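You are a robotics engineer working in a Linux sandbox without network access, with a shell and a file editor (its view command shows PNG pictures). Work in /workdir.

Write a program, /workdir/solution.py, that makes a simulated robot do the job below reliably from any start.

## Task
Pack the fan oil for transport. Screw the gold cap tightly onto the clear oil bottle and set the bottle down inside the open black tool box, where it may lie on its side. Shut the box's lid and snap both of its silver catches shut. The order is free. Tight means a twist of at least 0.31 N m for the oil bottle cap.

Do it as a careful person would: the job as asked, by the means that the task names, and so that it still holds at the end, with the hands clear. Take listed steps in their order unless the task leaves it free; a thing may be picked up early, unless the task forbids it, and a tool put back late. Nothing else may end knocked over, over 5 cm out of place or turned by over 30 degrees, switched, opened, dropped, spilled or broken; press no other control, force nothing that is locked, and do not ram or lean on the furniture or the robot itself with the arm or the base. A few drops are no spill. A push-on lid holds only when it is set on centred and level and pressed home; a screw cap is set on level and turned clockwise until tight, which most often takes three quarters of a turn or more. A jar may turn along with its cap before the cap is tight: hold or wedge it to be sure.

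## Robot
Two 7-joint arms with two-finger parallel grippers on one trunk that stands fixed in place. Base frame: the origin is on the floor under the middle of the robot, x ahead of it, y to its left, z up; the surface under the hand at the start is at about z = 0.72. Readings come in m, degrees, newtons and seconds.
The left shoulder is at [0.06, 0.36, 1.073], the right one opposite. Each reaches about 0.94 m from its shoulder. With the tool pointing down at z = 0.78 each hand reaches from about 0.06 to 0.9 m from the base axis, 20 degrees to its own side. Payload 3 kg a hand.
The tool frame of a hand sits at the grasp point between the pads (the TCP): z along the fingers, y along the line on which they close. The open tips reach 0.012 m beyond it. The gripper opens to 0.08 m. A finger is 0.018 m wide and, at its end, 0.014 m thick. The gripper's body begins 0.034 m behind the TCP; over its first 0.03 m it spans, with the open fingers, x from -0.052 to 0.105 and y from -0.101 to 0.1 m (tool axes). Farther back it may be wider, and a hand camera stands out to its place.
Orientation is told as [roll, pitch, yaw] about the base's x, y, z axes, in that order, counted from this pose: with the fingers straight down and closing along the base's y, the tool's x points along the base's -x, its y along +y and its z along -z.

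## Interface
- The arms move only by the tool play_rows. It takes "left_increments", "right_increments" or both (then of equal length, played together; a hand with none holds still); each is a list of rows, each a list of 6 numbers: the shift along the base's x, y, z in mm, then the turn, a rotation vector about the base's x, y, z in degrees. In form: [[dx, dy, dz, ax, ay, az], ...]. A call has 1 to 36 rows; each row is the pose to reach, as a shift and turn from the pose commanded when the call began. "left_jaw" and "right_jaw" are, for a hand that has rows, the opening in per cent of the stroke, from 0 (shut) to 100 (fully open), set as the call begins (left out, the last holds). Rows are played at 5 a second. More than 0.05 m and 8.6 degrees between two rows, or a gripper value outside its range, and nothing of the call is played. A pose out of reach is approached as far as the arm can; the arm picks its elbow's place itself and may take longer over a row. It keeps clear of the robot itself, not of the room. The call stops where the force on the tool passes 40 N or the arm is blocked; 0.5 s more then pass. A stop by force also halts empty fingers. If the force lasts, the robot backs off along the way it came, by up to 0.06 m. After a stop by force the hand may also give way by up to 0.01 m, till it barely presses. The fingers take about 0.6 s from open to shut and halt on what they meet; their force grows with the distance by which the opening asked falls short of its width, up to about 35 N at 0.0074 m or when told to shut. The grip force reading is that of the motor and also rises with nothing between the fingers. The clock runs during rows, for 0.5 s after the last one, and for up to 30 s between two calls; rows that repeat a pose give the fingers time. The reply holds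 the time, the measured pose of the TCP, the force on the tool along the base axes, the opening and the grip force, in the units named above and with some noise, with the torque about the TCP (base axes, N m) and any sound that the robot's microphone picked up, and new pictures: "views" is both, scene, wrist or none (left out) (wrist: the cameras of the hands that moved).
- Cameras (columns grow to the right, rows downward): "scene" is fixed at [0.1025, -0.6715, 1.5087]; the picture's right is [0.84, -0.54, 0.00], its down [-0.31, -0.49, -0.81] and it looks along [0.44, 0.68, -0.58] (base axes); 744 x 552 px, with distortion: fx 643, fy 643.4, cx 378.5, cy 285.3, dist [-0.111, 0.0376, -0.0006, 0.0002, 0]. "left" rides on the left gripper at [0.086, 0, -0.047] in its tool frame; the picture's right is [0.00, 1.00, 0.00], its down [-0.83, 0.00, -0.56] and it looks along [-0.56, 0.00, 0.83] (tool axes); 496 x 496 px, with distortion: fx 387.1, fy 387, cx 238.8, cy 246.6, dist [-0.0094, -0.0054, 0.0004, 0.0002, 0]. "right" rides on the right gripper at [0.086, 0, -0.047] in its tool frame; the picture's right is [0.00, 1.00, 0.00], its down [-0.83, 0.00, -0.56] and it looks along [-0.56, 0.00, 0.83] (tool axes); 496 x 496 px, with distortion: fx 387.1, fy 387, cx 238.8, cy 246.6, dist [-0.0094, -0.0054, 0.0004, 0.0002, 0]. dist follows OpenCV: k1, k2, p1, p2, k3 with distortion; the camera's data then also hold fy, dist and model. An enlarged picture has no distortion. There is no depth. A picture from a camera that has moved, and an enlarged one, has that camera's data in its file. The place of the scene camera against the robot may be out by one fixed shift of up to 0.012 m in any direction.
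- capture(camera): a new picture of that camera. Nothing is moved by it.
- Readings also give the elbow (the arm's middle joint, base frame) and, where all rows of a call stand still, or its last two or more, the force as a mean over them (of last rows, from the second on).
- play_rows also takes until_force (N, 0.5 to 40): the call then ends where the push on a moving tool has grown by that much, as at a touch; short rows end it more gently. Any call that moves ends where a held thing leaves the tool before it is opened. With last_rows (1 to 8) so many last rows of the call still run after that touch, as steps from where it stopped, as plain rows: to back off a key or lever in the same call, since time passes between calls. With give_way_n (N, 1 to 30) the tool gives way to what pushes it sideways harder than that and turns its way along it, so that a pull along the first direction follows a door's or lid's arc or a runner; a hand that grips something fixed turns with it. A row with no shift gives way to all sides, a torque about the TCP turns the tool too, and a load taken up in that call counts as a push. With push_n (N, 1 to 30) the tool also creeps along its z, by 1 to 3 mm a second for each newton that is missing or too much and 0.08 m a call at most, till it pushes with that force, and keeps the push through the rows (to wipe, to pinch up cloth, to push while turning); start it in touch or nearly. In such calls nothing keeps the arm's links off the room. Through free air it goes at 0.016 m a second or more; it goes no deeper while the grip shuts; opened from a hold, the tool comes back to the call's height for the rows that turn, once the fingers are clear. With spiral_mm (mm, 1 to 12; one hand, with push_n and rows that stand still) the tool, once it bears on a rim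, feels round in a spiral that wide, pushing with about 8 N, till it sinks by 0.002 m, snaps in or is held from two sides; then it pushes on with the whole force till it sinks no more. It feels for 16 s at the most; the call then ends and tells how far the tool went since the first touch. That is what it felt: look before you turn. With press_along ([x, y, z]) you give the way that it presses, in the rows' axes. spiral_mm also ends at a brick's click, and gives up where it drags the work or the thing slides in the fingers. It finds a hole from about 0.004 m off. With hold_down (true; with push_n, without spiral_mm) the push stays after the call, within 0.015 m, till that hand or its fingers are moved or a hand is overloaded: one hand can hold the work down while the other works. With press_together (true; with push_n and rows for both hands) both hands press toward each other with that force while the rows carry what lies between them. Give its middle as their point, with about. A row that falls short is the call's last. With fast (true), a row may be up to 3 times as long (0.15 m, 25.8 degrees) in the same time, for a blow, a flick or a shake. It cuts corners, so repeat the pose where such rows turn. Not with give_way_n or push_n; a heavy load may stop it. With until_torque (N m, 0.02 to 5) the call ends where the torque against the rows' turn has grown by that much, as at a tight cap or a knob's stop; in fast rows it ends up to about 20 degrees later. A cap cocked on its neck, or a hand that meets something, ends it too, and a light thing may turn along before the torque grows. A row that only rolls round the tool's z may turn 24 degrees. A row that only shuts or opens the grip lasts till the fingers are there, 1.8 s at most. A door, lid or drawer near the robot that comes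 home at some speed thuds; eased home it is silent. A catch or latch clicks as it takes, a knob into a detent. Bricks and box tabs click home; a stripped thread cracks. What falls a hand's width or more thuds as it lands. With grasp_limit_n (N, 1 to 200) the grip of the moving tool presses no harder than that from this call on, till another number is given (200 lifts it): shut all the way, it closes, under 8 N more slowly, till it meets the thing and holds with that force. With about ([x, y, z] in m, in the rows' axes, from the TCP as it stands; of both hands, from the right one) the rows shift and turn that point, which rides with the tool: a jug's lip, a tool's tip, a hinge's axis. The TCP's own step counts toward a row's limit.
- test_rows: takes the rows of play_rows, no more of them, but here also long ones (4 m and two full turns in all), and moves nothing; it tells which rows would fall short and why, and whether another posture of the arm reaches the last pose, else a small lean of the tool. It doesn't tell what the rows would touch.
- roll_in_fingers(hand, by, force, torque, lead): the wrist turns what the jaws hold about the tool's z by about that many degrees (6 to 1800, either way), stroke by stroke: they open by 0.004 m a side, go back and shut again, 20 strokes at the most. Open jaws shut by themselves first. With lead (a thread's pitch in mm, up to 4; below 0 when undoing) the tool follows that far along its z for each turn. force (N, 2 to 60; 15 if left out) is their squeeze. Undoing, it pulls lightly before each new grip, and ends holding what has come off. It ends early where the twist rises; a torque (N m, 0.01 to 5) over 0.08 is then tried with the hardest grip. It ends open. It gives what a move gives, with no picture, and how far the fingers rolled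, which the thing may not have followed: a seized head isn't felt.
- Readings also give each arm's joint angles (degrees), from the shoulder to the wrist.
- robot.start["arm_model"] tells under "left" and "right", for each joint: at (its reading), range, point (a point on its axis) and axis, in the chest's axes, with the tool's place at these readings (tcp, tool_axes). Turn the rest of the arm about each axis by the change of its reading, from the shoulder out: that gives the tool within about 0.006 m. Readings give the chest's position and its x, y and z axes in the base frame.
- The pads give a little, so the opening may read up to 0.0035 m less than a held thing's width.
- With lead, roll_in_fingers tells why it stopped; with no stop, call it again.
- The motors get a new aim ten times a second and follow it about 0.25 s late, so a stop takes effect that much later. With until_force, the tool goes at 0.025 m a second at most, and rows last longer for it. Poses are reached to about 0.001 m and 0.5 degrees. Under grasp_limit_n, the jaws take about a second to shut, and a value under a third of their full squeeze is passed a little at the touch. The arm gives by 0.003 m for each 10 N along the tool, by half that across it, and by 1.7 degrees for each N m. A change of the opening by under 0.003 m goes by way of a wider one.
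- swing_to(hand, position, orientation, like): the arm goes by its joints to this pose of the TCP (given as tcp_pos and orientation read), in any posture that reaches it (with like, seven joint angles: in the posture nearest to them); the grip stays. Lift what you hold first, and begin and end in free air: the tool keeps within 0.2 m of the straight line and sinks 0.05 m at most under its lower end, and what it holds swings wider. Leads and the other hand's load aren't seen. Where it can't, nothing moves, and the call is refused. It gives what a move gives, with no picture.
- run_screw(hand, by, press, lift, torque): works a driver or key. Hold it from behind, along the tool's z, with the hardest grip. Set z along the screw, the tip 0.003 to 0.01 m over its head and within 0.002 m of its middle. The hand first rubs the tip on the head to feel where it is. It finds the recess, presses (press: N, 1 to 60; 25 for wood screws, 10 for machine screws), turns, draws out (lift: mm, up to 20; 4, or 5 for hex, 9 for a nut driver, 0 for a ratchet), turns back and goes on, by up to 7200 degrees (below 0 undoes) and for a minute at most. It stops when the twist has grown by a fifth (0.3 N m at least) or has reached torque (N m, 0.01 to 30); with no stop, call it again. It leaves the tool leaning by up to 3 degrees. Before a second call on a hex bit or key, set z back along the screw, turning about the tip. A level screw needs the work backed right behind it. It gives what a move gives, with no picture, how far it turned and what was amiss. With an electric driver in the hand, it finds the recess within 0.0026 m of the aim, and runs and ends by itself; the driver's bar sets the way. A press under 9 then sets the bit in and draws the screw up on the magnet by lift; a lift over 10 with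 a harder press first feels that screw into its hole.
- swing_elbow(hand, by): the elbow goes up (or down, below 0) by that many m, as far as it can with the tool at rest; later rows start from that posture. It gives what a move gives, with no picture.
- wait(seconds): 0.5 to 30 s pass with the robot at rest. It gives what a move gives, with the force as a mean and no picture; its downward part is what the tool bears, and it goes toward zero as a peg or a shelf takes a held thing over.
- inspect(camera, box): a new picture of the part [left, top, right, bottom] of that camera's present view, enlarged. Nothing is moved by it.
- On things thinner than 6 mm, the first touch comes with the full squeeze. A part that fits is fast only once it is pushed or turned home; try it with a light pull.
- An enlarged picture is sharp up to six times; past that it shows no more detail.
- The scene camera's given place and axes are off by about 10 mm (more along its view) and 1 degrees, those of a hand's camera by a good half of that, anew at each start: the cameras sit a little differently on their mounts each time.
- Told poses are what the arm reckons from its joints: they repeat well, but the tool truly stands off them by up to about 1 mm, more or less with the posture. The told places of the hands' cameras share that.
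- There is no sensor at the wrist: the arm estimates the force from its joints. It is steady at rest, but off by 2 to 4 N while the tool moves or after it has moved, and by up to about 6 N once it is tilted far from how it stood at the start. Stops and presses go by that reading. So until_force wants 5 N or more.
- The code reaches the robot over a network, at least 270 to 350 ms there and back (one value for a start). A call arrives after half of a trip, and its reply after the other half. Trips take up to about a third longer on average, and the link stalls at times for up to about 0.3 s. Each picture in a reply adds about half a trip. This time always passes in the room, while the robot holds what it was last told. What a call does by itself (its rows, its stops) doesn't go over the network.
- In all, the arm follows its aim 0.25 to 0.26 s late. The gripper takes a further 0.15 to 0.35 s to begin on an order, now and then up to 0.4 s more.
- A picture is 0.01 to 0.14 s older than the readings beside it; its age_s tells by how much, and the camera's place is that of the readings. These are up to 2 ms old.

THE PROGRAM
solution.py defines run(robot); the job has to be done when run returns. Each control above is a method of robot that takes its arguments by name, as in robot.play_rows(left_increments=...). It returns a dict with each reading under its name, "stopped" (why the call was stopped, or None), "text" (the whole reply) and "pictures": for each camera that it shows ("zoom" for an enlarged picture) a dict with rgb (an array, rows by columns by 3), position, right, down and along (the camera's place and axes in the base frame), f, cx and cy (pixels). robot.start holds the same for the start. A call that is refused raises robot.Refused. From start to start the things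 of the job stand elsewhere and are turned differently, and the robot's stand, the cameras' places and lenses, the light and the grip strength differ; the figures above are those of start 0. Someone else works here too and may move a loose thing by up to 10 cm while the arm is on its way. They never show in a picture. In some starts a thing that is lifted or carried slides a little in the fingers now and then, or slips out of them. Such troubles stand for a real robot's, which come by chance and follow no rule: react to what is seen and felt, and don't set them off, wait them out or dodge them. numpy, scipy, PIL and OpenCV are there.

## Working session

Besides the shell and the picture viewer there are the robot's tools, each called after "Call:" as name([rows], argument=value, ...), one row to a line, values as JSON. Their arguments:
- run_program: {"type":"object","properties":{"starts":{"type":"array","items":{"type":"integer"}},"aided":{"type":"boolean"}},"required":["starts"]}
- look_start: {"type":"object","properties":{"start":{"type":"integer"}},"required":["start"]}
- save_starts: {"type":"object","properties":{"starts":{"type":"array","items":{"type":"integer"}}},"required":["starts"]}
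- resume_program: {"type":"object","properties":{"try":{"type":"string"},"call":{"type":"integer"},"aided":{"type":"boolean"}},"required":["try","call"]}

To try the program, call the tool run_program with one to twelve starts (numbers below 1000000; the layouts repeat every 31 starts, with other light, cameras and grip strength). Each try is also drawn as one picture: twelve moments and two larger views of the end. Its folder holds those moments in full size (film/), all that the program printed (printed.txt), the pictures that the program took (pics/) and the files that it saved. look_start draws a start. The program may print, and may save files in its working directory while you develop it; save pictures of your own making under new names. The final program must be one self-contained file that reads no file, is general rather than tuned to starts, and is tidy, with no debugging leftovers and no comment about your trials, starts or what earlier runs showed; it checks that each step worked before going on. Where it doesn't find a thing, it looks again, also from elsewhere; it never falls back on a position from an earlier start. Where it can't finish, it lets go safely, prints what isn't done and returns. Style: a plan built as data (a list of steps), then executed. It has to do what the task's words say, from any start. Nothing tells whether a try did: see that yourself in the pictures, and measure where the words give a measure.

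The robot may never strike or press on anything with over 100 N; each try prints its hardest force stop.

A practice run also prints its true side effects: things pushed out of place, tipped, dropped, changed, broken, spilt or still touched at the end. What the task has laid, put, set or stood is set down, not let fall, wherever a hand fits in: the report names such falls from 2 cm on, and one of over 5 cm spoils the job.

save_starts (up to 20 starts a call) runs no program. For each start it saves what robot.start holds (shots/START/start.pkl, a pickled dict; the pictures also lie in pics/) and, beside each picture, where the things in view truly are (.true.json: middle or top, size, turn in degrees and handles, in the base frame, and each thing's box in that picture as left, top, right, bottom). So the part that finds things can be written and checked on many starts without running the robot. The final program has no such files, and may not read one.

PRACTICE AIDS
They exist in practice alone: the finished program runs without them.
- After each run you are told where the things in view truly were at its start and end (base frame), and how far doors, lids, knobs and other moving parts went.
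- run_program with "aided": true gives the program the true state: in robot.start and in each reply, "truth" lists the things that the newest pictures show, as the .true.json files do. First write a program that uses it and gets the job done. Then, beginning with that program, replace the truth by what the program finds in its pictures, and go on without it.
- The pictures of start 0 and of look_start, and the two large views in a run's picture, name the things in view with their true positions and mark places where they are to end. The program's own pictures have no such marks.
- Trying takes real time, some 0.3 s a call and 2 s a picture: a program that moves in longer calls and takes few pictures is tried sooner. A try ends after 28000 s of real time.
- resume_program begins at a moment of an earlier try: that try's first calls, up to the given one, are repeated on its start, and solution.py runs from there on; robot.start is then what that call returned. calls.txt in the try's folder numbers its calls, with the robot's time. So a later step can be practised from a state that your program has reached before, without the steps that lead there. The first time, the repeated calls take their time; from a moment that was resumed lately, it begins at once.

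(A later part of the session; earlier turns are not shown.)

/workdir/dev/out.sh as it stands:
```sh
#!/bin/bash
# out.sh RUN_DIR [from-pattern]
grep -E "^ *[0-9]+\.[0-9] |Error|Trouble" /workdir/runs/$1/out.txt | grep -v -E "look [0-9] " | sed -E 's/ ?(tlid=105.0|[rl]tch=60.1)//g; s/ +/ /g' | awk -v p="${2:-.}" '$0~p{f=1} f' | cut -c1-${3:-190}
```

Call:
run_program(starts=[638963,265697,759687,370392,813944,707557,963559,861012,757785,668539,943110,544637])

```text
start 638963: the program ran to its end; ended at 419 s after 218 calls; force stops 0; side effects: none; picture: runs/034_start638963/film.png
truly, at the start (base frame, m): oil bottle middle [0.608, 0.041, 0.786], turned -41.0 degrees; tool box top [0.729, -0.237, 0.724], turned -105.0 degrees; tool box lid middle [0.897, -0.284, 0.938], turned to 105.0 degrees (shut 0.0, open 105.0); right tool box catch middle [0.576, -0.311, 0.828], turned to 60.1 degrees (shut 0.0, open 100.0); left tool box catch middle [0.635, -0.095, 0.828], turned to 60.1 degrees (shut 0.0, open 100.0)
truly, at the end (base frame, m): oil bottle middle [0.772, -0.247, 0.79], turned 110.0 degrees; tool box lid middle [0.727, -0.237, 0.887], turned to -0.0 degrees (shut 0.0, open 105.0); right tool box catch middle [0.589, -0.315, 0.843], turned to 0.0 degrees (shut 0.0, open 100.0); left tool box catch middle [0.649, -0.099, 0.843], turned to 0.1 degrees (shut 0.0, open 100.0)
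truly, parts that move: tool box lid turns from 0 (shut) to 105 (open) degrees: 105 at the start, -0 to 105 on the way, -0 at the end; right tool box catch turns from 0 (shut) to 100 (open) degrees: 60.1 at the start, 0 to 60.4 on the way, 0 at the end; left tool box catch turns from 0 (shut) to 100 (open) degrees: 60.1 at the start, 0.1 to 60.3 on the way, 0.1 at the end; left table drawer slides from 0 (shut) to 300 (open) mm: 0 at the start, 0 to 0 on the way, 0 at the end; rim ring clip turns from 0 (shut) to 80 (open) degrees: 80 at the start, 80 to 80 on the way, 80 at the end; right table drawer slides from 0 (shut) to 300 (open) mm: 0 at the start, 0 to 0 on the way, 0 at the end
The cap took a twist of 0.48 N m.
The oil is packed.

start 265697: the program ran to its end; ended at 384 s after 184 calls; force stops 0; side effects: none; picture: runs/034_start265697/film.png
truly, at the start (base frame, m): oil bottle middle [0.505, -0.017, 0.786], turned 31.0 degrees; tool box top [0.615, -0.36, 0.724], turned -5.0 degrees; tool box lid middle [0.63, -0.186, 0.938], turned to 105.0 degrees (shut 0.0, open 105.0); right tool box catch middle [0.716, -0.497, 0.828], turned to 60.2 degrees (shut 0.0, open 100.0); left tool box catch middle [0.493, -0.478, 0.828], turned to 60.2 degrees (shut 0.0, open 100.0)
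truly, at the end (base frame, m): oil bottle middle [0.575, -0.422, 0.79], turned -174.0 degrees; tool box lid middle [0.615, -0.362, 0.887], turned to -0.0 degrees (shut 0.0, open 105.0); right tool box catch middle [0.717, -0.483, 0.843], turned to 0.1 degrees (shut 0.0, open 100.0); left tool box catch middle [0.494, -0.464, 0.843], turned to 0.1 degrees (shut 0.0, open 100.0); oil bottle cap middle [0.575, -0.422, 0.848], turned -115.0 degrees
truly, parts that move: tool box lid turns from 0 (shut) to 105 (open) degrees: 105 at the start, -0 to 105 on the way, -0 at the end; right tool box catch turns from 0 (shut) to 100 (open) degrees: 60.2 at the start, 0.1 to 60.4 on the way, 0.1 at the end; left tool box catch turns from 0 (shut) to 100 (open) degrees: 60.2 at the start, 0.1 to 60.3 on the way, 0.1 at the end; left table drawer slides from 0 (shut) to 300 (open) mm: 0 at the start, 0 to 0 on the way, 0 at the end; rim ring clip turns from 0 (shut) to 80 (open) degrees: 80 at the start, 80 to 80 on the way, 80 at the end; right table drawer slides from 0 (shut) to 300 (open) mm: 0 at the start, 0 to 0 on the way, 0 at the end
The cap took a twist of 0.44 N m.
The oil is packed.

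start 759687: the program ran to its end; ended at 389 s after 192 calls; force stops 0; side effects: none; picture: runs/034_start759687/film.png
truly, at the start (base frame, m): oil bottle middle [0.512, 0.01, 0.786], turned 0.0 degrees; tool box top [0.636, -0.328, 0.724], turned -58.0 degrees; tool box lid middle [0.784, -0.236, 0.938], turned to 105.0 degrees (shut 0.0, open 105.0); right tool box catch middle [0.586, -0.491, 0.828], turned to 60.1 degrees (shut 0.0, open 100.0); left tool box catch middle [0.468, -0.3, 0.828], turned to 60.1 degrees (shut 0.0, open 100.0)
truly, at the end (base frame, m): tool box lid middle [0.634, -0.329, 0.887], turned to -0.0 degrees (shut 0.0, open 105.0); right tool box catch middle [0.598, -0.483, 0.843], turned to 0.1 degrees (shut 0.0, open 100.0); left tool box catch middle [0.48, -0.292, 0.843], turned to 0.1 degrees (shut 0.0, open 100.0)
truly, parts that move: tool box lid turns from 0 (shut) to 105 (open) degrees: 105 at the start, -0 to 105 on the way, -0 at the end; right tool box catch turns from 0 (shut) to 100 (open) degrees: 60.1 at the start, 0.1 to 60.4 on the way, 0.1 at the end; left tool box catch turns from 0 (shut) to 100 (open) degrees: 60.1 at the start, 0.1 to 60.3 on the way, 0.1 at the end; left table drawer slides from 0 (shut) to 300 (open) mm: 0 at the start, 0 to 0 on the way, 0 at the end; rim ring clip turns from 0 (shut) to 80 (open) degrees: 80 at the start, 80 to 80 on the way, 80 at the end; right table drawer slides from 0 (shut) to 300 (open) mm: 0 at the start, 0 to 0 on the way, 0 at the end
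The cap took a twist of 0.47 N m.
The oil is packed.

start 370392: the program ran to its end; ended at 353 s after 170 calls; force stops 0; side effects: none; picture: runs/034_start370392/film.png
truly, at the start (base frame, m): oil bottle middle [0.496, 0.191, 0.786], turned 169.0 degrees; tool box top [0.558, -0.098, 0.724], turned 104.0 degrees; tool box lid middle [0.388, -0.139, 0.938], turned to 105.0 degrees (shut 0.0, open 105.0); right tool box catch middle [0.656, 0.041, 0.828], turned to 60.1 degrees (shut 0.0, open 100.0); left tool box catch middle [0.709, -0.177, 0.828], turned to 60.1 degrees (shut 0.0, open 100.0)
truly, at the end (base frame, m): tool box lid middle [0.56, -0.098, 0.887], turned to -0.0 degrees (shut 0.0, open 105.0); right tool box catch middle [0.643, 0.037, 0.843], turned to 0.0 degrees (shut 0.0, open 100.0); left tool box catch middle [0.695, -0.181, 0.843], turned to 0.0 degrees (shut 0.0, open 100.0)
truly, parts that move: tool box lid turns from 0 (shut) to 105 (open) degrees: 105 at the start, -0 to 105 on the way, -0 at the end; right tool box catch turns from 0 (shut) to 100 (open) degrees: 60.1 at the start, 0 to 60.4 on the way, 0 at the end; left tool box catch turns from 0 (shut) to 100 (open) degrees: 60.1 at the start, 0 to 60.3 on the way, 0 at the end; left table drawer slides from 0 (shut) to 300 (open) mm: 0 at the start, 0 to 0 on the way, 0 at the end; rim ring clip turns from 0 (shut) to 80 (open) degrees: 80 at the start, 80 to 80 on the way, 80 at the end
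The cap took a twist of 0.45 N m.
The oil is packed.

start 813944: the program ran to its end; ended at 534 s after 304 calls; force stops 0; side effects: none; picture: runs/034_start813944/film.png
truly, at the start (base frame, m): oil bottle middle [0.603, 0.344, 0.786], turned -114.0 degrees; tool box top [0.647, -0.231, 0.724], turned -77.0 degrees; tool box lid middle [0.817, -0.191, 0.938], turned to 105.0 degrees (shut 0.0, open 105.0); right tool box catch middle [0.548, -0.37, 0.828], turned to 60.1 degrees (shut 0.0, open 100.0); left tool box catch middle [0.496, -0.152, 0.828], turned to 60.1 degrees (shut 0.0, open 100.0)
truly, at the end (base frame, m): tool box lid middle [0.645, -0.231, 0.887], turned to -0.0 degrees (shut 0.0, open 105.0); right tool box catch middle [0.561, -0.365, 0.843], turned to 0.1 degrees (shut 0.0, open 100.0); left tool box catch middle [0.51, -0.147, 0.843], turned to 0.1 degrees (shut 0.0, open 100.0)
truly, parts that move: tool box lid turns from 0 (shut) to 105 (open) degrees: 105 at the start, -0 to 105 on the way, -0 at the end; right tool box catch turns from 0 (shut) to 100 (open) degrees: 60.1 at the start, 0.1 to 60.3 on the way, 0.1 at the end; left tool box catch turns from 0 (shut) to 100 (open) degrees: 60.1 at the start, 0.1 to 60.3 on the way, 0.1 at the end; left table drawer slides from 0 (shut) to 300 (open) mm: 0 at the start, 0 to 0 on the way, 0 at the end; rim ring clip turns from 0 (shut) to 80 (open) degrees: 80 at the start, 80 to 80 on the way, 80 at the end; right table drawer slides from 0 (shut) to 300 (open) mm: 0 at the start, 0 to 0 on the way, 0 at the end
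The cap took a twist of 0.52 N m.
The oil is packed.

start 707557: the program ran to its end; ended at 370 s after 182 calls; force stops 0; side effects: none; picture: runs/034_start707557/film.png
truly, at the start (base frame, m): oil bottle middle [0.498, 0.189, 0.786], turned 47.0 degrees; tool box top [0.574, -0.28, 0.724], turned 74.0 degrees; tool box lid middle [0.406, -0.233, 0.938], turned to 105.0 degrees (shut 0.0, open 105.0); right tool box catch middle [0.728, -0.207, 0.828], turned to 60.1 degrees (shut 0.0, open 100.0); left tool box catch middle [0.667, -0.422, 0.828], turned to 60.1 degrees (shut 0.0, open 100.0)
truly, at the end (base frame, m): oil bottle middle [0.625, -0.329, 0.79], turned -58.0 degrees; tool box lid middle [0.576, -0.28, 0.887], turned to -0.0 degrees (shut 0.0, open 105.0); right tool box catch middle [0.714, -0.202, 0.843], turned to 0.0 degrees (shut 0.0, open 100.0); left tool box catch middle [0.654, -0.418, 0.843], turned to 0.1 degrees (shut 0.0, open 100.0)
truly, parts that move: tool box lid turns from 0 (shut) to 105 (open) degrees: 105 at the start, -0 to 105 on the way, -0 at the end; right tool box catch turns from 0 (shut) to 100 (open) degrees: 60.1 at the start, 0 to 60.4 on the way, 0 at the end; left tool box catch turns from 0 (shut) to 100 (open) degrees: 60.1 at the start, 0.1 to 60.3 on the way, 0.1 at the end; left table drawer slides from 0 (shut) to 300 (open) mm: 0 at the start, 0 to 0 on the way, 0 at the end; rim ring clip turns from 0 (shut) to 80 (open) degrees: 80 at the start, 80 to 80 on the way, 80 at the end
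The cap took a twist of 0.40 N m.
The oil is packed.

start 963559: the program ran to its end; ended at 388 s after 199 calls; force stops 0; side effects: none; picture: runs/034_start963559/film.png
truly, at the start (base frame, m): oil bottle middle [0.55, 0.129, 0.786], turned -53.0 degrees; tool box top [0.662, -0.329, 0.724], turned -68.0 degrees; tool box lid middle [0.823, -0.263, 0.938], turned to 105.0 degrees (shut 0.0, open 105.0); right tool box catch middle [0.586, -0.481, 0.828], turned to 60.1 degrees (shut 0.0, open 100.0); left tool box catch middle [0.501, -0.274, 0.828], turned to 60.1 degrees (shut 0.0, open 100.0)
truly, at the end (base frame, m): oil bottle middle [0.707, -0.304, 0.79], turned 179.0 degrees; tool box lid middle [0.66, -0.329, 0.887], turned to -0.0 degrees (shut 0.0, open 105.0); right tool box catch middle [0.598, -0.476, 0.843], turned to 0.1 degrees (shut 0.0, open 100.0); left tool box catch middle [0.514, -0.268, 0.843], turned to 0.1 degrees (shut 0.0, open 100.0)
truly, parts that move: tool box lid turns from 0 (shut) to 105 (open) degrees: 105 at the start, -0 to 105 on the way, -0 at the end; right tool box catch turns from 0 (shut) to 100 (open) degrees: 60.1 at the start, 0.1 to 60.3 on the way, 0.1 at the end; left tool box catch turns from 0 (shut) to 100 (open) degrees: 60.1 at the start, 0.1 to 60.3 on the way, 0.1 at the end; left table drawer slides from 0 (shut) to 300 (open) mm: 0 at the start, 0 to 0 on the way, 0 at the end; rim ring clip turns from 0 (shut) to 80 (open) degrees: 80 at the start, 80 to 80 on the way, 80 at the end; right table drawer slides from 0 (shut) to 300 (open) mm: 0 at the start, 0 to 0 on the way, 0 at the end
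The cap took a twist of 0.53 N m.
The oil is packed.

start 861012: the program ran to its end; ended at 391 s after 190 calls; force stops 0; side effects: none; picture: runs/034_start861012/film.png
truly, at the start (base frame, m): oil bottle middle [0.648, 0.157, 0.786], turned 28.0 degrees; tool box top [0.588, -0.278, 0.724], turned -72.0 degrees; tool box lid middle [0.754, -0.224, 0.938], turned to 105.0 degrees (shut 0.0, open 105.0); right tool box catch middle [0.501, -0.424, 0.828], turned to 60.1 degrees (shut 0.0, open 100.0); left tool box catch middle [0.431, -0.211, 0.828], turned to 60.1 degrees (shut 0.0, open 100.0)
truly, at the end (base frame, m): oil bottle middle [0.519, -0.262, 0.79], turned -71.0 degrees; tool box lid middle [0.586, -0.278, 0.887], turned to -0.0 degrees (shut 0.0, open 105.0); right tool box catch middle [0.514, -0.419, 0.843], turned to 0.1 degrees (shut 0.0, open 100.0); left tool box catch middle [0.445, -0.206, 0.843], turned to 0.1 degrees (shut 0.0, open 100.0)
truly, parts that move: tool box lid turns from 0 (shut) to 105 (open) degrees: 105 at the start, -0 to 105 on the way, -0 at the end; right tool box catch turns from 0 (shut) to 100 (open) degrees: 60.1 at the start, 0.1 to 60.3 on the way, 0.1 at the end; left tool box catch turns from 0 (shut) to 100 (open) degrees: 60.1 at the start, 0.1 to 60.3 on the way, 0.1 at the end; left table drawer slides from 0 (shut) to 300 (open) mm: 0 at the start, 0 to 0 on the way, 0 at the end; rim ring clip turns from 0 (shut) to 80 (open) degrees: 80 at the start, 80 to 80 on the way, 80 at the end; right table drawer slides from 0 (shut) to 300 (open) mm: 0 at the start, 0 to 0 on the way, 0 at the end
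The cap took a twist of 0.43 N m.
The oil is packed.

start 757785: the program ran to its end; ended at 462 s after 232 calls; force stops 0; side effects: none; picture: runs/034_start757785/film.png
truly, at the start (base frame, m): oil bottle middle [0.592, 0.189, 0.786], turned -135.0 degrees; tool box top [0.515, -0.267, 0.724], turned -113.0 degrees; tool box lid middle [0.676, -0.335, 0.938], turned to 105.0 degrees (shut 0.0, open 105.0); right tool box catch middle [0.353, -0.321, 0.828], turned to 60.1 degrees (shut 0.0, open 100.0); left tool box catch middle [0.44, -0.114, 0.828], turned to 60.1 degrees (shut 0.0, open 100.0)
truly, at the end (base frame, m): tool box lid middle [0.513, -0.266, 0.887], turned to -0.0 degrees (shut 0.0, open 105.0); right tool box catch middle [0.366, -0.326, 0.843], turned to 0.1 degrees (shut 0.0, open 100.0); left tool box catch middle [0.453, -0.119, 0.843], turned to 0.1 degrees (shut 0.0, open 100.0)
truly, parts that move: tool box lid turns from 0 (shut) to 105 (open) degrees: 105 at the start, -0 to 105 on the way, -0 at the end; right tool box catch turns from 0 (shut) to 100 (open) degrees: 60.1 at the start, 0.1 to 60.4 on the way, 0.1 at the end; left tool box catch turns from 0 (shut) to 100 (open) degrees: 60.1 at the start, 0.1 to 60.3 on the way, 0.1 at the end; left table drawer slides from 0 (shut) to 300 (open) mm: 0 at the start, 0 to 0 on the way, 0 at the end; rim ring clip turns from 0 (shut) to 80 (open) degrees: 80 at the start, 80 to 80 on the way, 80 at the end; right table drawer slides from 0 (shut) to 300 (open) mm: 0 at the start, 0 to 0 on the way, 0 at the end
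The cap took a twist of 0.50 N m.
Couldn't stand the bottle in the box: the right hand lost what it held
The oil is packed.

start 668539: the program ran to its end; ended at 486 s after 239 calls; force stops 0; side effects: none; picture: runs/034_start668539/film.png
truly, at the start (base frame, m): oil bottle middle [0.615, 0.101, 0.786], turned 82.0 degrees; tool box top [0.621, -0.263, 0.724], turned -77.0 degrees; tool box lid middle [0.791, -0.223, 0.938], turned to 105.0 degrees (shut 0.0, open 105.0); right tool box catch middle [0.522, -0.401, 0.828], turned to 60.1 degrees (shut 0.0, open 100.0); left tool box catch middle [0.471, -0.183, 0.828], turned to 60.1 degrees (shut 0.0, open 100.0); tool box middle [0.62, -0.263, 0.781], turned -77.0 degrees
truly, at the end (base frame, m): tool box lid middle [0.619, -0.263, 0.887], turned to -0.0 degrees (shut 0.0, open 105.0); right tool box catch middle [0.535, -0.397, 0.843], turned to 0.0 degrees (shut 0.0, open 100.0); left tool box catch middle [0.485, -0.179, 0.843], turned to 0.1 degrees (shut 0.0, open 100.0)
truly, parts that move: tool box lid turns from 0 (shut) to 105 (open) degrees: 105 at the start, -0 to 105 on the way, -0 at the end; right tool box catch turns from 0 (shut) to 100 (open) degrees: 60.1 at the start, 0 to 60.4 on the way, 0 at the end; left tool box catch turns from 0 (shut) to 100 (open) degrees: 60.1 at the start, 0.1 to 60.4 on the way, 0.1 at the end; left table drawer slides from 0 (shut) to 300 (open) mm: 0 at the start, 0 to 0 on the way, 0 at the end; rim ring clip turns from 0 (shut) to 80 (open) degrees: 80 at the start, 80 to 80 on the way, 80 at the end; right table drawer slides from 0 (shut) to 300 (open) mm: 0 at the start, 0 to 0 on the way, 0 at the end
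Couldn't set the cap on the bottle: the left hand lost what it held
The cap took a twist of 0.53 N m.
The oil is packed.

start 943110: the program ran to its end; ended at 511 s after 245 calls; force stops 0; side effects: none; picture: runs/034_start943110/film.png
truly, at the start (base frame, m): oil bottle middle [0.474, -0.088, 0.786], turned -130.0 degrees; tool box top [0.564, -0.328, 0.724], turned 171.0 degrees; tool box lid middle [0.537, -0.501, 0.938], turned to 105.0 degrees (shut 0.0, open 105.0); right tool box catch middle [0.473, -0.185, 0.828], turned to 60.1 degrees (shut 0.0, open 100.0); left tool box catch middle [0.694, -0.218, 0.828], turned to 60.1 degrees (shut 0.0, open 100.0)
truly, at the end (base frame, m): tool box lid middle [0.564, -0.326, 0.887], turned to -0.0 degrees (shut 0.0, open 105.0); right tool box catch middle [0.47, -0.198, 0.843], turned to 0.1 degrees (shut 0.0, open 100.0); left tool box catch middle [0.692, -0.232, 0.843], turned to 0.1 degrees (shut 0.0, open 100.0)
truly, parts that move: tool box lid turns from 0 (shut) to 105 (open) degrees: 105 at the start, -0 to 105 on the way, -0 at the end; right tool box catch turns from 0 (shut) to 100 (open) degrees: 60.1 at the start, 0.1 to 60.4 on the way, 0.1 at the end; left tool box catch turns from 0 (shut) to 100 (open) degrees: 60.1 at the start, 0.1 to 60.3 on the way, 0.1 at the end; left table drawer slides from 0 (shut) to 300 (open) mm: 0 at the start, 0 to 0 on the way, 0 at the end; rim ring clip turns from 0 (shut) to 80 (open) degrees: 80 at the start, 80 to 80 on the way, 80 at the end
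Couldn't set the cap on the bottle: the left hand lost what it held
The cap took a twist of 0.44 N m.
The oil is packed.

start 544637: the program ran to its end; ended at 365 s after 179 calls; force stops 0; side effects: none; picture: runs/034_start544637/film.png
truly, at the start (base frame, m): oil bottle middle [0.545, 0.034, 0.786], turned -116.0 degrees; tool box top [0.605, -0.313, 0.724], turned -107.0 degrees; tool box lid middle [0.772, -0.363, 0.938], turned to 105.0 degrees (shut 0.0, open 105.0); right tool box catch middle [0.45, -0.383, 0.828], turned to 60.1 degrees (shut 0.0, open 100.0); left tool box catch middle [0.514, -0.169, 0.828], turned to 60.1 degrees (shut 0.0, open 100.0)
truly, at the end (base frame, m): oil bottle middle [0.655, -0.316, 0.79], turned 110.0 degrees; tool box lid middle [0.603, -0.312, 0.887], turned to -0.0 degrees (shut 0.0, open 105.0); right tool box catch middle [0.464, -0.388, 0.843], turned to 0.1 degrees (shut 0.0, open 100.0); left tool box catch middle [0.528, -0.173, 0.843], turned to 0.1 degrees (shut 0.0, open 100.0)
truly, parts that move: tool box lid turns from 0 (shut) to 105 (open) degrees: 105 at the start, -0 to 105 on the way, -0 at the end; right tool box catch turns from 0 (shut) to 100 (open) degrees: 60.1 at the start, 0.1 to 60.4 on the way, 0.1 at the end; left tool box catch turns from 0 (shut) to 100 (open) degrees: 60.1 at the start, 0.1 to 60.3 on the way, 0.1 at the end; left table drawer slides from 0 (shut) to 300 (open) mm: 0 at the start, 0 to 0 on the way, 0 at the end; rim ring clip turns from 0 (shut) to 80 (open) degrees: 80 at the start, 80 to 80 on the way, 80 at the end; right table drawer slides from 0 (shut) to 300 (open) mm: 0 at the start, 0 to 0 on the way, 0 at the end
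The cap took a twist of 0.43 N m.
The oil is packed.
```

```bash
cd /workdir/dev; python3 dig.py 034 | cut -c1-170; ./out.sh 034_start757785 "STEP stand the bottle in" 200 | grep -v -E "look [0-9]+ call [0-9]+ [lr] .*1\.2[0-9]* *\]" | head -30
```

```text
034_265697 dabs 1 [-0.0, -0.5, 0.1] sink [-3.0] tw [16] box 0.58 down [2] gold ['0.97'] catch cc
034_370392 dabs 1 [-0.3, -0.4, -0.1] sink [-2.6] tw [7] box 0.61 down [0] gold ['0.99'] catch cc
034_544637 dabs 1 [0.1, -0.6, 0.0] sink [-2.8] tw [15] box 0.46 down [0] gold ['0.99'] catch cc
034_638963 dabs 8 [-0.3, -2.0, -0.0] sink [-3.7] tw [23] box 0.63 down [1] gold ['1'] catch cc
034_668539 dabs 1 [0.1, 0.0, 0.2] sink [-2.6] tw [12] box 0.54 down [4] gold ['0.61'] catch cc 
     91.9 ! 50 row 7 (left hand): the held thing left the tool; the commanded p  
     91.9 TROUBLE the left hand lost what it held 
034_707557 dabs 1 [0.0, 1.4, 0.0] sink [-2.6] tw [19] box 0.53 down [0] gold ['0.99'] catch cc
034_757785 dabs 2 [-0.2, -0.8, -0.1] sink [-1.7] tw [15] box 0.57 down [0] gold ['0.89'] catch cc 
     249.8 ! 132 row 9 (right hand): the held thing left the tool; the commanded thud 
     249.8 TROUBLE the right hand lost what it held 
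034_759687 dabs 3 [0.2, -1.0, 0.0] sink [-3.6] tw [14] box 0.52 down [0] gold ['0.82'] catch cc
034_813944 dabs 19 [0.4, -2.3, 0.1] sink [-3.0] tw [17] box 0.71 down [0, 0] gold ['0.84'] catch cc
034_861012 dabs 2 [-0.1, -0.1, 0.1] sink [-2.7] tw [14] box 0.48 down [-1] gold ['0.93'] catch cc
034_943110 dabs 2 [-0.8, -0.9, 0.2] sink [-2.9] tw [21] box 0.50 down [0] gold ['0.99'] catch cc 
     89.5 ! 48 row 13 (left hand): the held thing left the tool; the commanded thud 
     89.5 TROUBLE the left hand lost what it held 
034_963559 dabs 6 [1.0, 0.7, -0.3] sink [-1.5] tw [13] box 0.63 down [0] gold ['1'] catch cc
 246.8 STEP stand the bottle in the box
 246.8 carry 12 [0.861,0.997,[ 34. 1. -34. -0. 3. 0. -2.]]
 249.8 ! 132 row 9 (right hand): the held thing left the tool; the commanded thud
 249.8 TROUBLE the right hand lost what it held 
 249.8 STEP free the hands
 262.7 STEP find the things
 289.6 ! posture off 156 5.192 [ -4. 10. -4. 78. -5. 105. -67.] [-8.4,10.1,1.4,78.2,-5.5,104.8,-66.5]
 302.8 box Box(0.5169,-0.2673,247.3,105.0) [0.3103,0.5727]
 302.8 edge [ 0.38 -0.3 0.72] 0 0.8041
 302.8 found [0.5926 0.1963 0.84 ] 0.9777
 302.8 STEP see that the bottle stands
 302.8 STEP bring the bottle near the right hand
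 302.8 STEP pick up the bottle
 316.9 look 33 call 169 r [0.5937 0.1962 0.9148] 0.024 
 316.9 spot cap [0.5916 0.1977] 0.8174 0.75
 322.1 look 34 call 171 r [0.5927 0.1956 0.9152] 0.024 
 322.1 spot cap [0.5922 0.1969] 1 0.9538
 322.1 bias [-0.0004 0.0004] [0.5921 0.1974 0.845 ]
 333.2 take [ 0.0001 -0.0001 0.0004] 0.0243
 333.2 STEP stand the bottle in the box
 333.2 carry 12 [1.072,0.997,[ 16. 0. -16. -0. 1. 0. -1.]]
 343.3 carried [ 13. 0. -13. -0. 1. -0. -1.]
 343.3 look 35 call 180 r [ 0.5614 -0.1663 0.9967] 0.0243 
 353.3 ! 182 row 3 (right hand): the force on the tool changed by as much as 
 354.7 ! 183 row 2 (right hand): the force on the tool changed by as much as 
 354.7 down [0.0001 0.0004 0.0003]
 358.9 stood [ 0.561 -0.165 0.724]
 358.9 look 36 call 187 r [ 0.5609 -0.1673 0.9097] 0.0483 
 362.4 ! posture off 188 10.55 [ 25. -3. -8. 121. 10. 64. -8.] [35.1,-2.9,-17.9,121.3,9,63.9,-7.1]
 369.9 box Box(0.5166,-0.2677,247.2,105.0) [0.2355,0.6057]
```

View /workdir/runs/034_start757785/film.png

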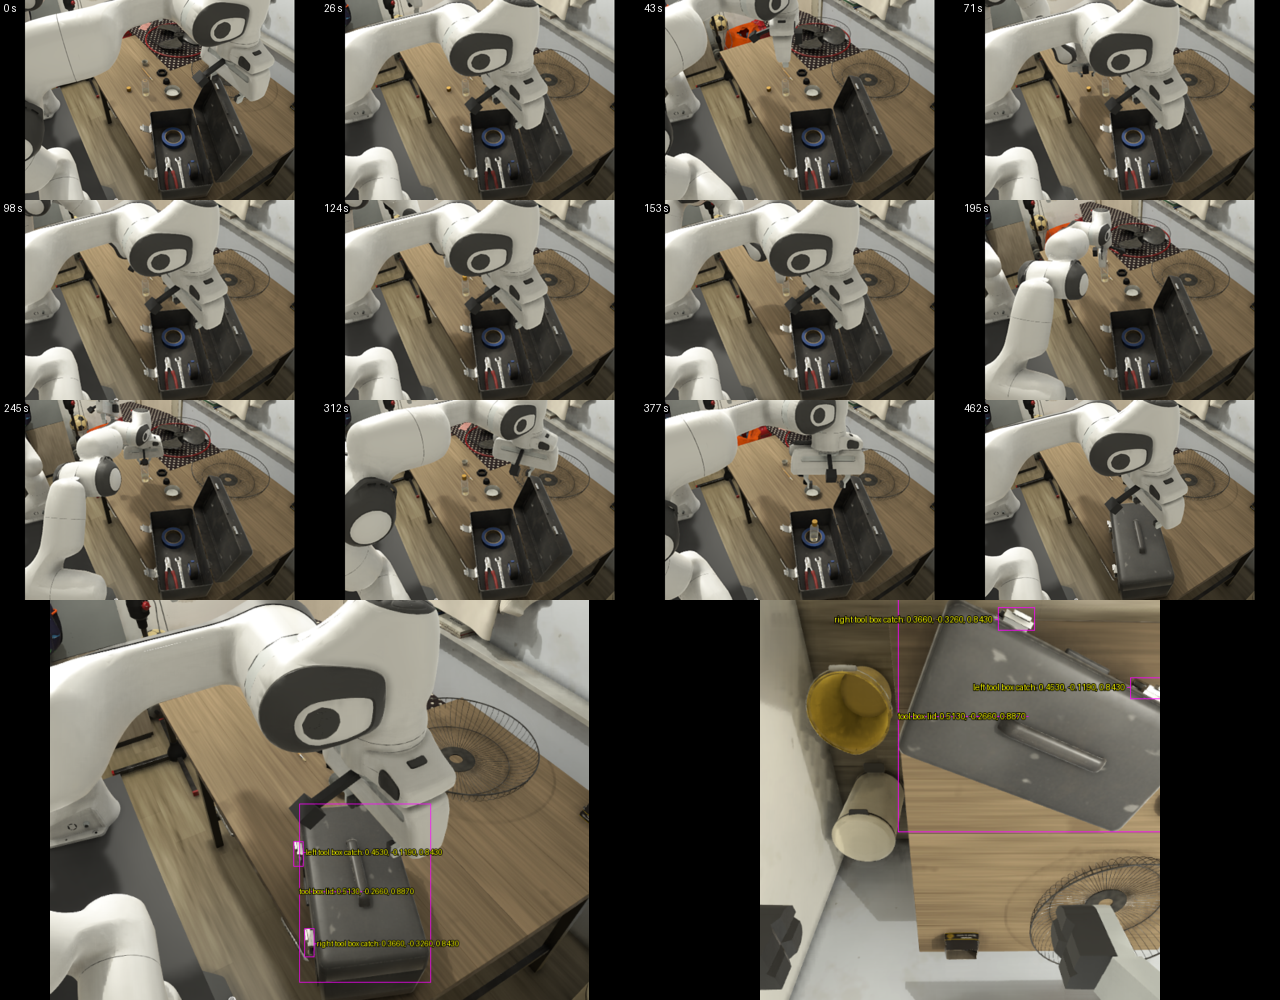

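```bash
cd /workdir/dev; for r in 031_start1579 032_start3122 034_start668539 034_start943110; do echo "== $r"; grep -E "found|on table|TROUBLE|STEP (make|see that the cap|pick up the cap)|take|  ! [0-9]" ../runs/$r/out.txt | awk '/STEP see that the bottle/{exit} {print}' | head -24 | cut -c1-130; done
```

```text
== 031_start1579
  47.7 found [0.5706 0.2186 0.736 ] 0.8403
  47.7 found [0.545 0.035 0.   ] 0.9261
  47.7 STEP make room for a hand at the cap
  47.7 STEP see that the cap stands on its rim
  54.8 on table [0.5704 0.22   0.732 ] [0. 0. 1.] 1 0.875
  58.3 on table [0.57   0.2192 0.732 ] [0. 0. 1.] 1 0.8136
  58.3 STEP pick up the cap
  82.4 take [ 0.0002 -0.0001  0.0002] 0.0237
  87.8   ! 51 row 20 (left hand): the held thing left the tool; the commanded  thud
  87.8 TROUBLE the left hand lost what it held 
 136.8 found [0.7446 0.1506 0.73  ] 0.9783
 136.8 found [0.545 0.035 0.   ] 0.834
 136.8 STEP make room for a hand at the cap
 136.8 STEP see that the cap stands on its rim
 150.3 on table [0.7424 0.1511 0.732 ] [0. 0. 1.] 1 0.6667
 154.5 on table [0.7429 0.1494 0.732 ] [0. 0. 1.] 0.9997 0.75
 170.3 take [-0.0007 -0.0007 -0.0002] 0.0237
 176.5   ! 99 row 4 (left hand): the force on the tool changed by as much as w 
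 177.9   ! 100 row 3 (left hand): the force on the tool changed by as much as w 
 186.4 on table [0.7583 0.1809 0.732 ] [0. 0. 1.] 1 0.7292
 189.9 on table [0.7588 0.1799 0.732 ] [0. 0. 1.] 0.9999 0.6889
 200.9   ! 112 row 4 (left hand): the force on the tool changed by as much as w 
 202.3   ! 113 row 3 (left hand): the force on the tool changed by as much as w 
 202.3 TROUBLE the fingers met something 
== 032_start3122
  49.2 found [0.7213 0.3184 0.73  ] 0.9827
  49.2 found [0.61 0.04 0.  ] 0.9186
  49.2 STEP make room for a hand at the cap
  49.2 STEP see that the cap stands on its rim
  58.4 on table [0.7205 0.3198 0.732 ] [0. 0. 1.] 1 0.9348
  61.8 on table [0.7193 0.3207 0.732 ] [0. 0. 1.] 1 1
  61.8 STEP pick up the cap
  86.4 take [-0.0003 -0.     -0.0003] 0.024
  92.0   ! 51 row 20 (left hand): the held thing left the tool; the commanded  thud
  92.0 TROUBLE the left hand lost what it held 
 141.3 found [0.7002 0.266  0.728 ] 0.9709
 141.3 found [0.61 0.04 0.  ] 0.8776
 141.3 STEP make room for a hand at the cap
 141.3 STEP see that the cap stands on its rim
 155.0 on table [0.7008 0.2683 0.732 ] [0. 0. 1.] 1 0.9348
 159.1 on table [0.6993 0.2695 0.732 ] [0. 0. 1.] 1 1
 159.1 STEP pick up the cap
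 184.2 take [ 0.0004 -0.0004 -0.001 ] 0.0237
 207.5   ! 111 row 9 (left hand): the force on the tool changed by as much as w 
 211.4   ! 114 row 5 (left hand): the force on the tool changed by as much as w 
 216.6   ! 117 row 11 (left hand): the force on the tool changed by as much as  
 247.7 take [-0.     -0.0001 -0.0006] 0.024
 297.9 take [ 0.0005 -0.0006  0.0001] 0.024
 307.8 TROUBLE the right hand fell short (out of reach) 
== 034_start668539
  48.5 found [0.5706 0.2202 0.728 ] 0.9029
  48.5 found [0.615 0.105 0.   ] 0.9204
  48.5 STEP make room for a hand at the cap
  48.5 STEP see that the cap stands on its rim
  57.1 on table [0.5699 0.2225 0.732 ] [0. 0. 1.] 1 0.913
  60.8 on table [0.5686 0.2208 0.732 ] [0. 0. 1.] 1 0.9783
  60.8 STEP pick up the cap
  88.5 take [-0.0002 -0.0001 -0.0003] 0.0241
  91.9   ! 50 row 7 (left hand): the held thing left the tool; the commanded p 
  91.9 TROUBLE the left hand lost what it held 
 141.1 found [0.5674 0.2177 0.732 ] 0.8879
 141.1 found [0.615 0.1   0.   ] 0.9202
 141.1 STEP make room for a hand at the cap
 141.1 STEP see that the cap stands on its rim
 158.8 on table [0.5701 0.2232 0.732 ] [0. 0. 1.] 1 0.8913
 162.3 on table [0.5685 0.2209 0.732 ] [0. 0. 1.] 1 0.9565
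 162.3 STEP pick up the cap
 188.2 take [-0. -0.  0.] 0.0241
 213.8   ! 110 row 14 (left hand): the force on the tool changed by as much as  
 240.9 take [0.     0.0001 0.0002] 0.0237
 290.9 take [ 0.0001 -0.0002  0.0006] 0.0237
 359.8   ! 181 row 3 (right hand): the force on the tool changed by as much as  
 361.1   ! 182 row 2 (right hand): the force on the tool changed by as much as  
 402.4   ! 200  thud
== 034_start943110
  49.4 found [0.5221 0.2208 0.73  ] 0.8221
  49.4 found [ 0.475 -0.085  0.   ] 0.9959
  49.4 STEP make room for a hand at the cap
  49.4 STEP see that the cap stands on its rim
  58.7 on table [0.5219 0.2207 0.732 ] [0. 0. 1.] 1 0.9348
  62.5 on table [0.5215 0.2225 0.732 ] [0. 0. 1.] 1 1
  62.5 STEP pick up the cap
  84.8 take [-0.0005 -0.0002  0.0008] 0.0237
  89.5   ! 48 row 13 (left hand): the held thing left the tool; the commanded  thud
  89.5 TROUBLE the left hand lost what it held 
 139.7 found [0.5181 0.2189 0.73  ] 0.8413
 139.7 found [ 0.47 -0.08  0.  ] 0.9086
 139.7 STEP make room for a hand at the cap
 139.7 STEP see that the cap stands on its rim
 157.4 on table [0.5206 0.2201 0.732 ] [0. 0. 1.] 1 0.9348
 161.4 on table [0.5204 0.2217 0.732 ] [0. 0. 1.] 1 1
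 161.4 STEP pick up the cap
 188.7 take [-0.     -0.0001  0.0006] 0.0239
 215.5   ! 109 row 9 (left hand): the force on the tool changed by as much as w 
 220.8   ! 112 row 11 (left hand): the force on the tool changed by as much as  
 252.6 take [-0.     -0.0006  0.0001] 0.0237
 301.5 take [0.0003 0.0002 0.    ] 0.0239
 392.5   ! 195 row 3 (right hand): the force on the tool changed by as much as  
 393.9   ! 196 row 2 (right hand): the force on the tool changed by as much as  
```

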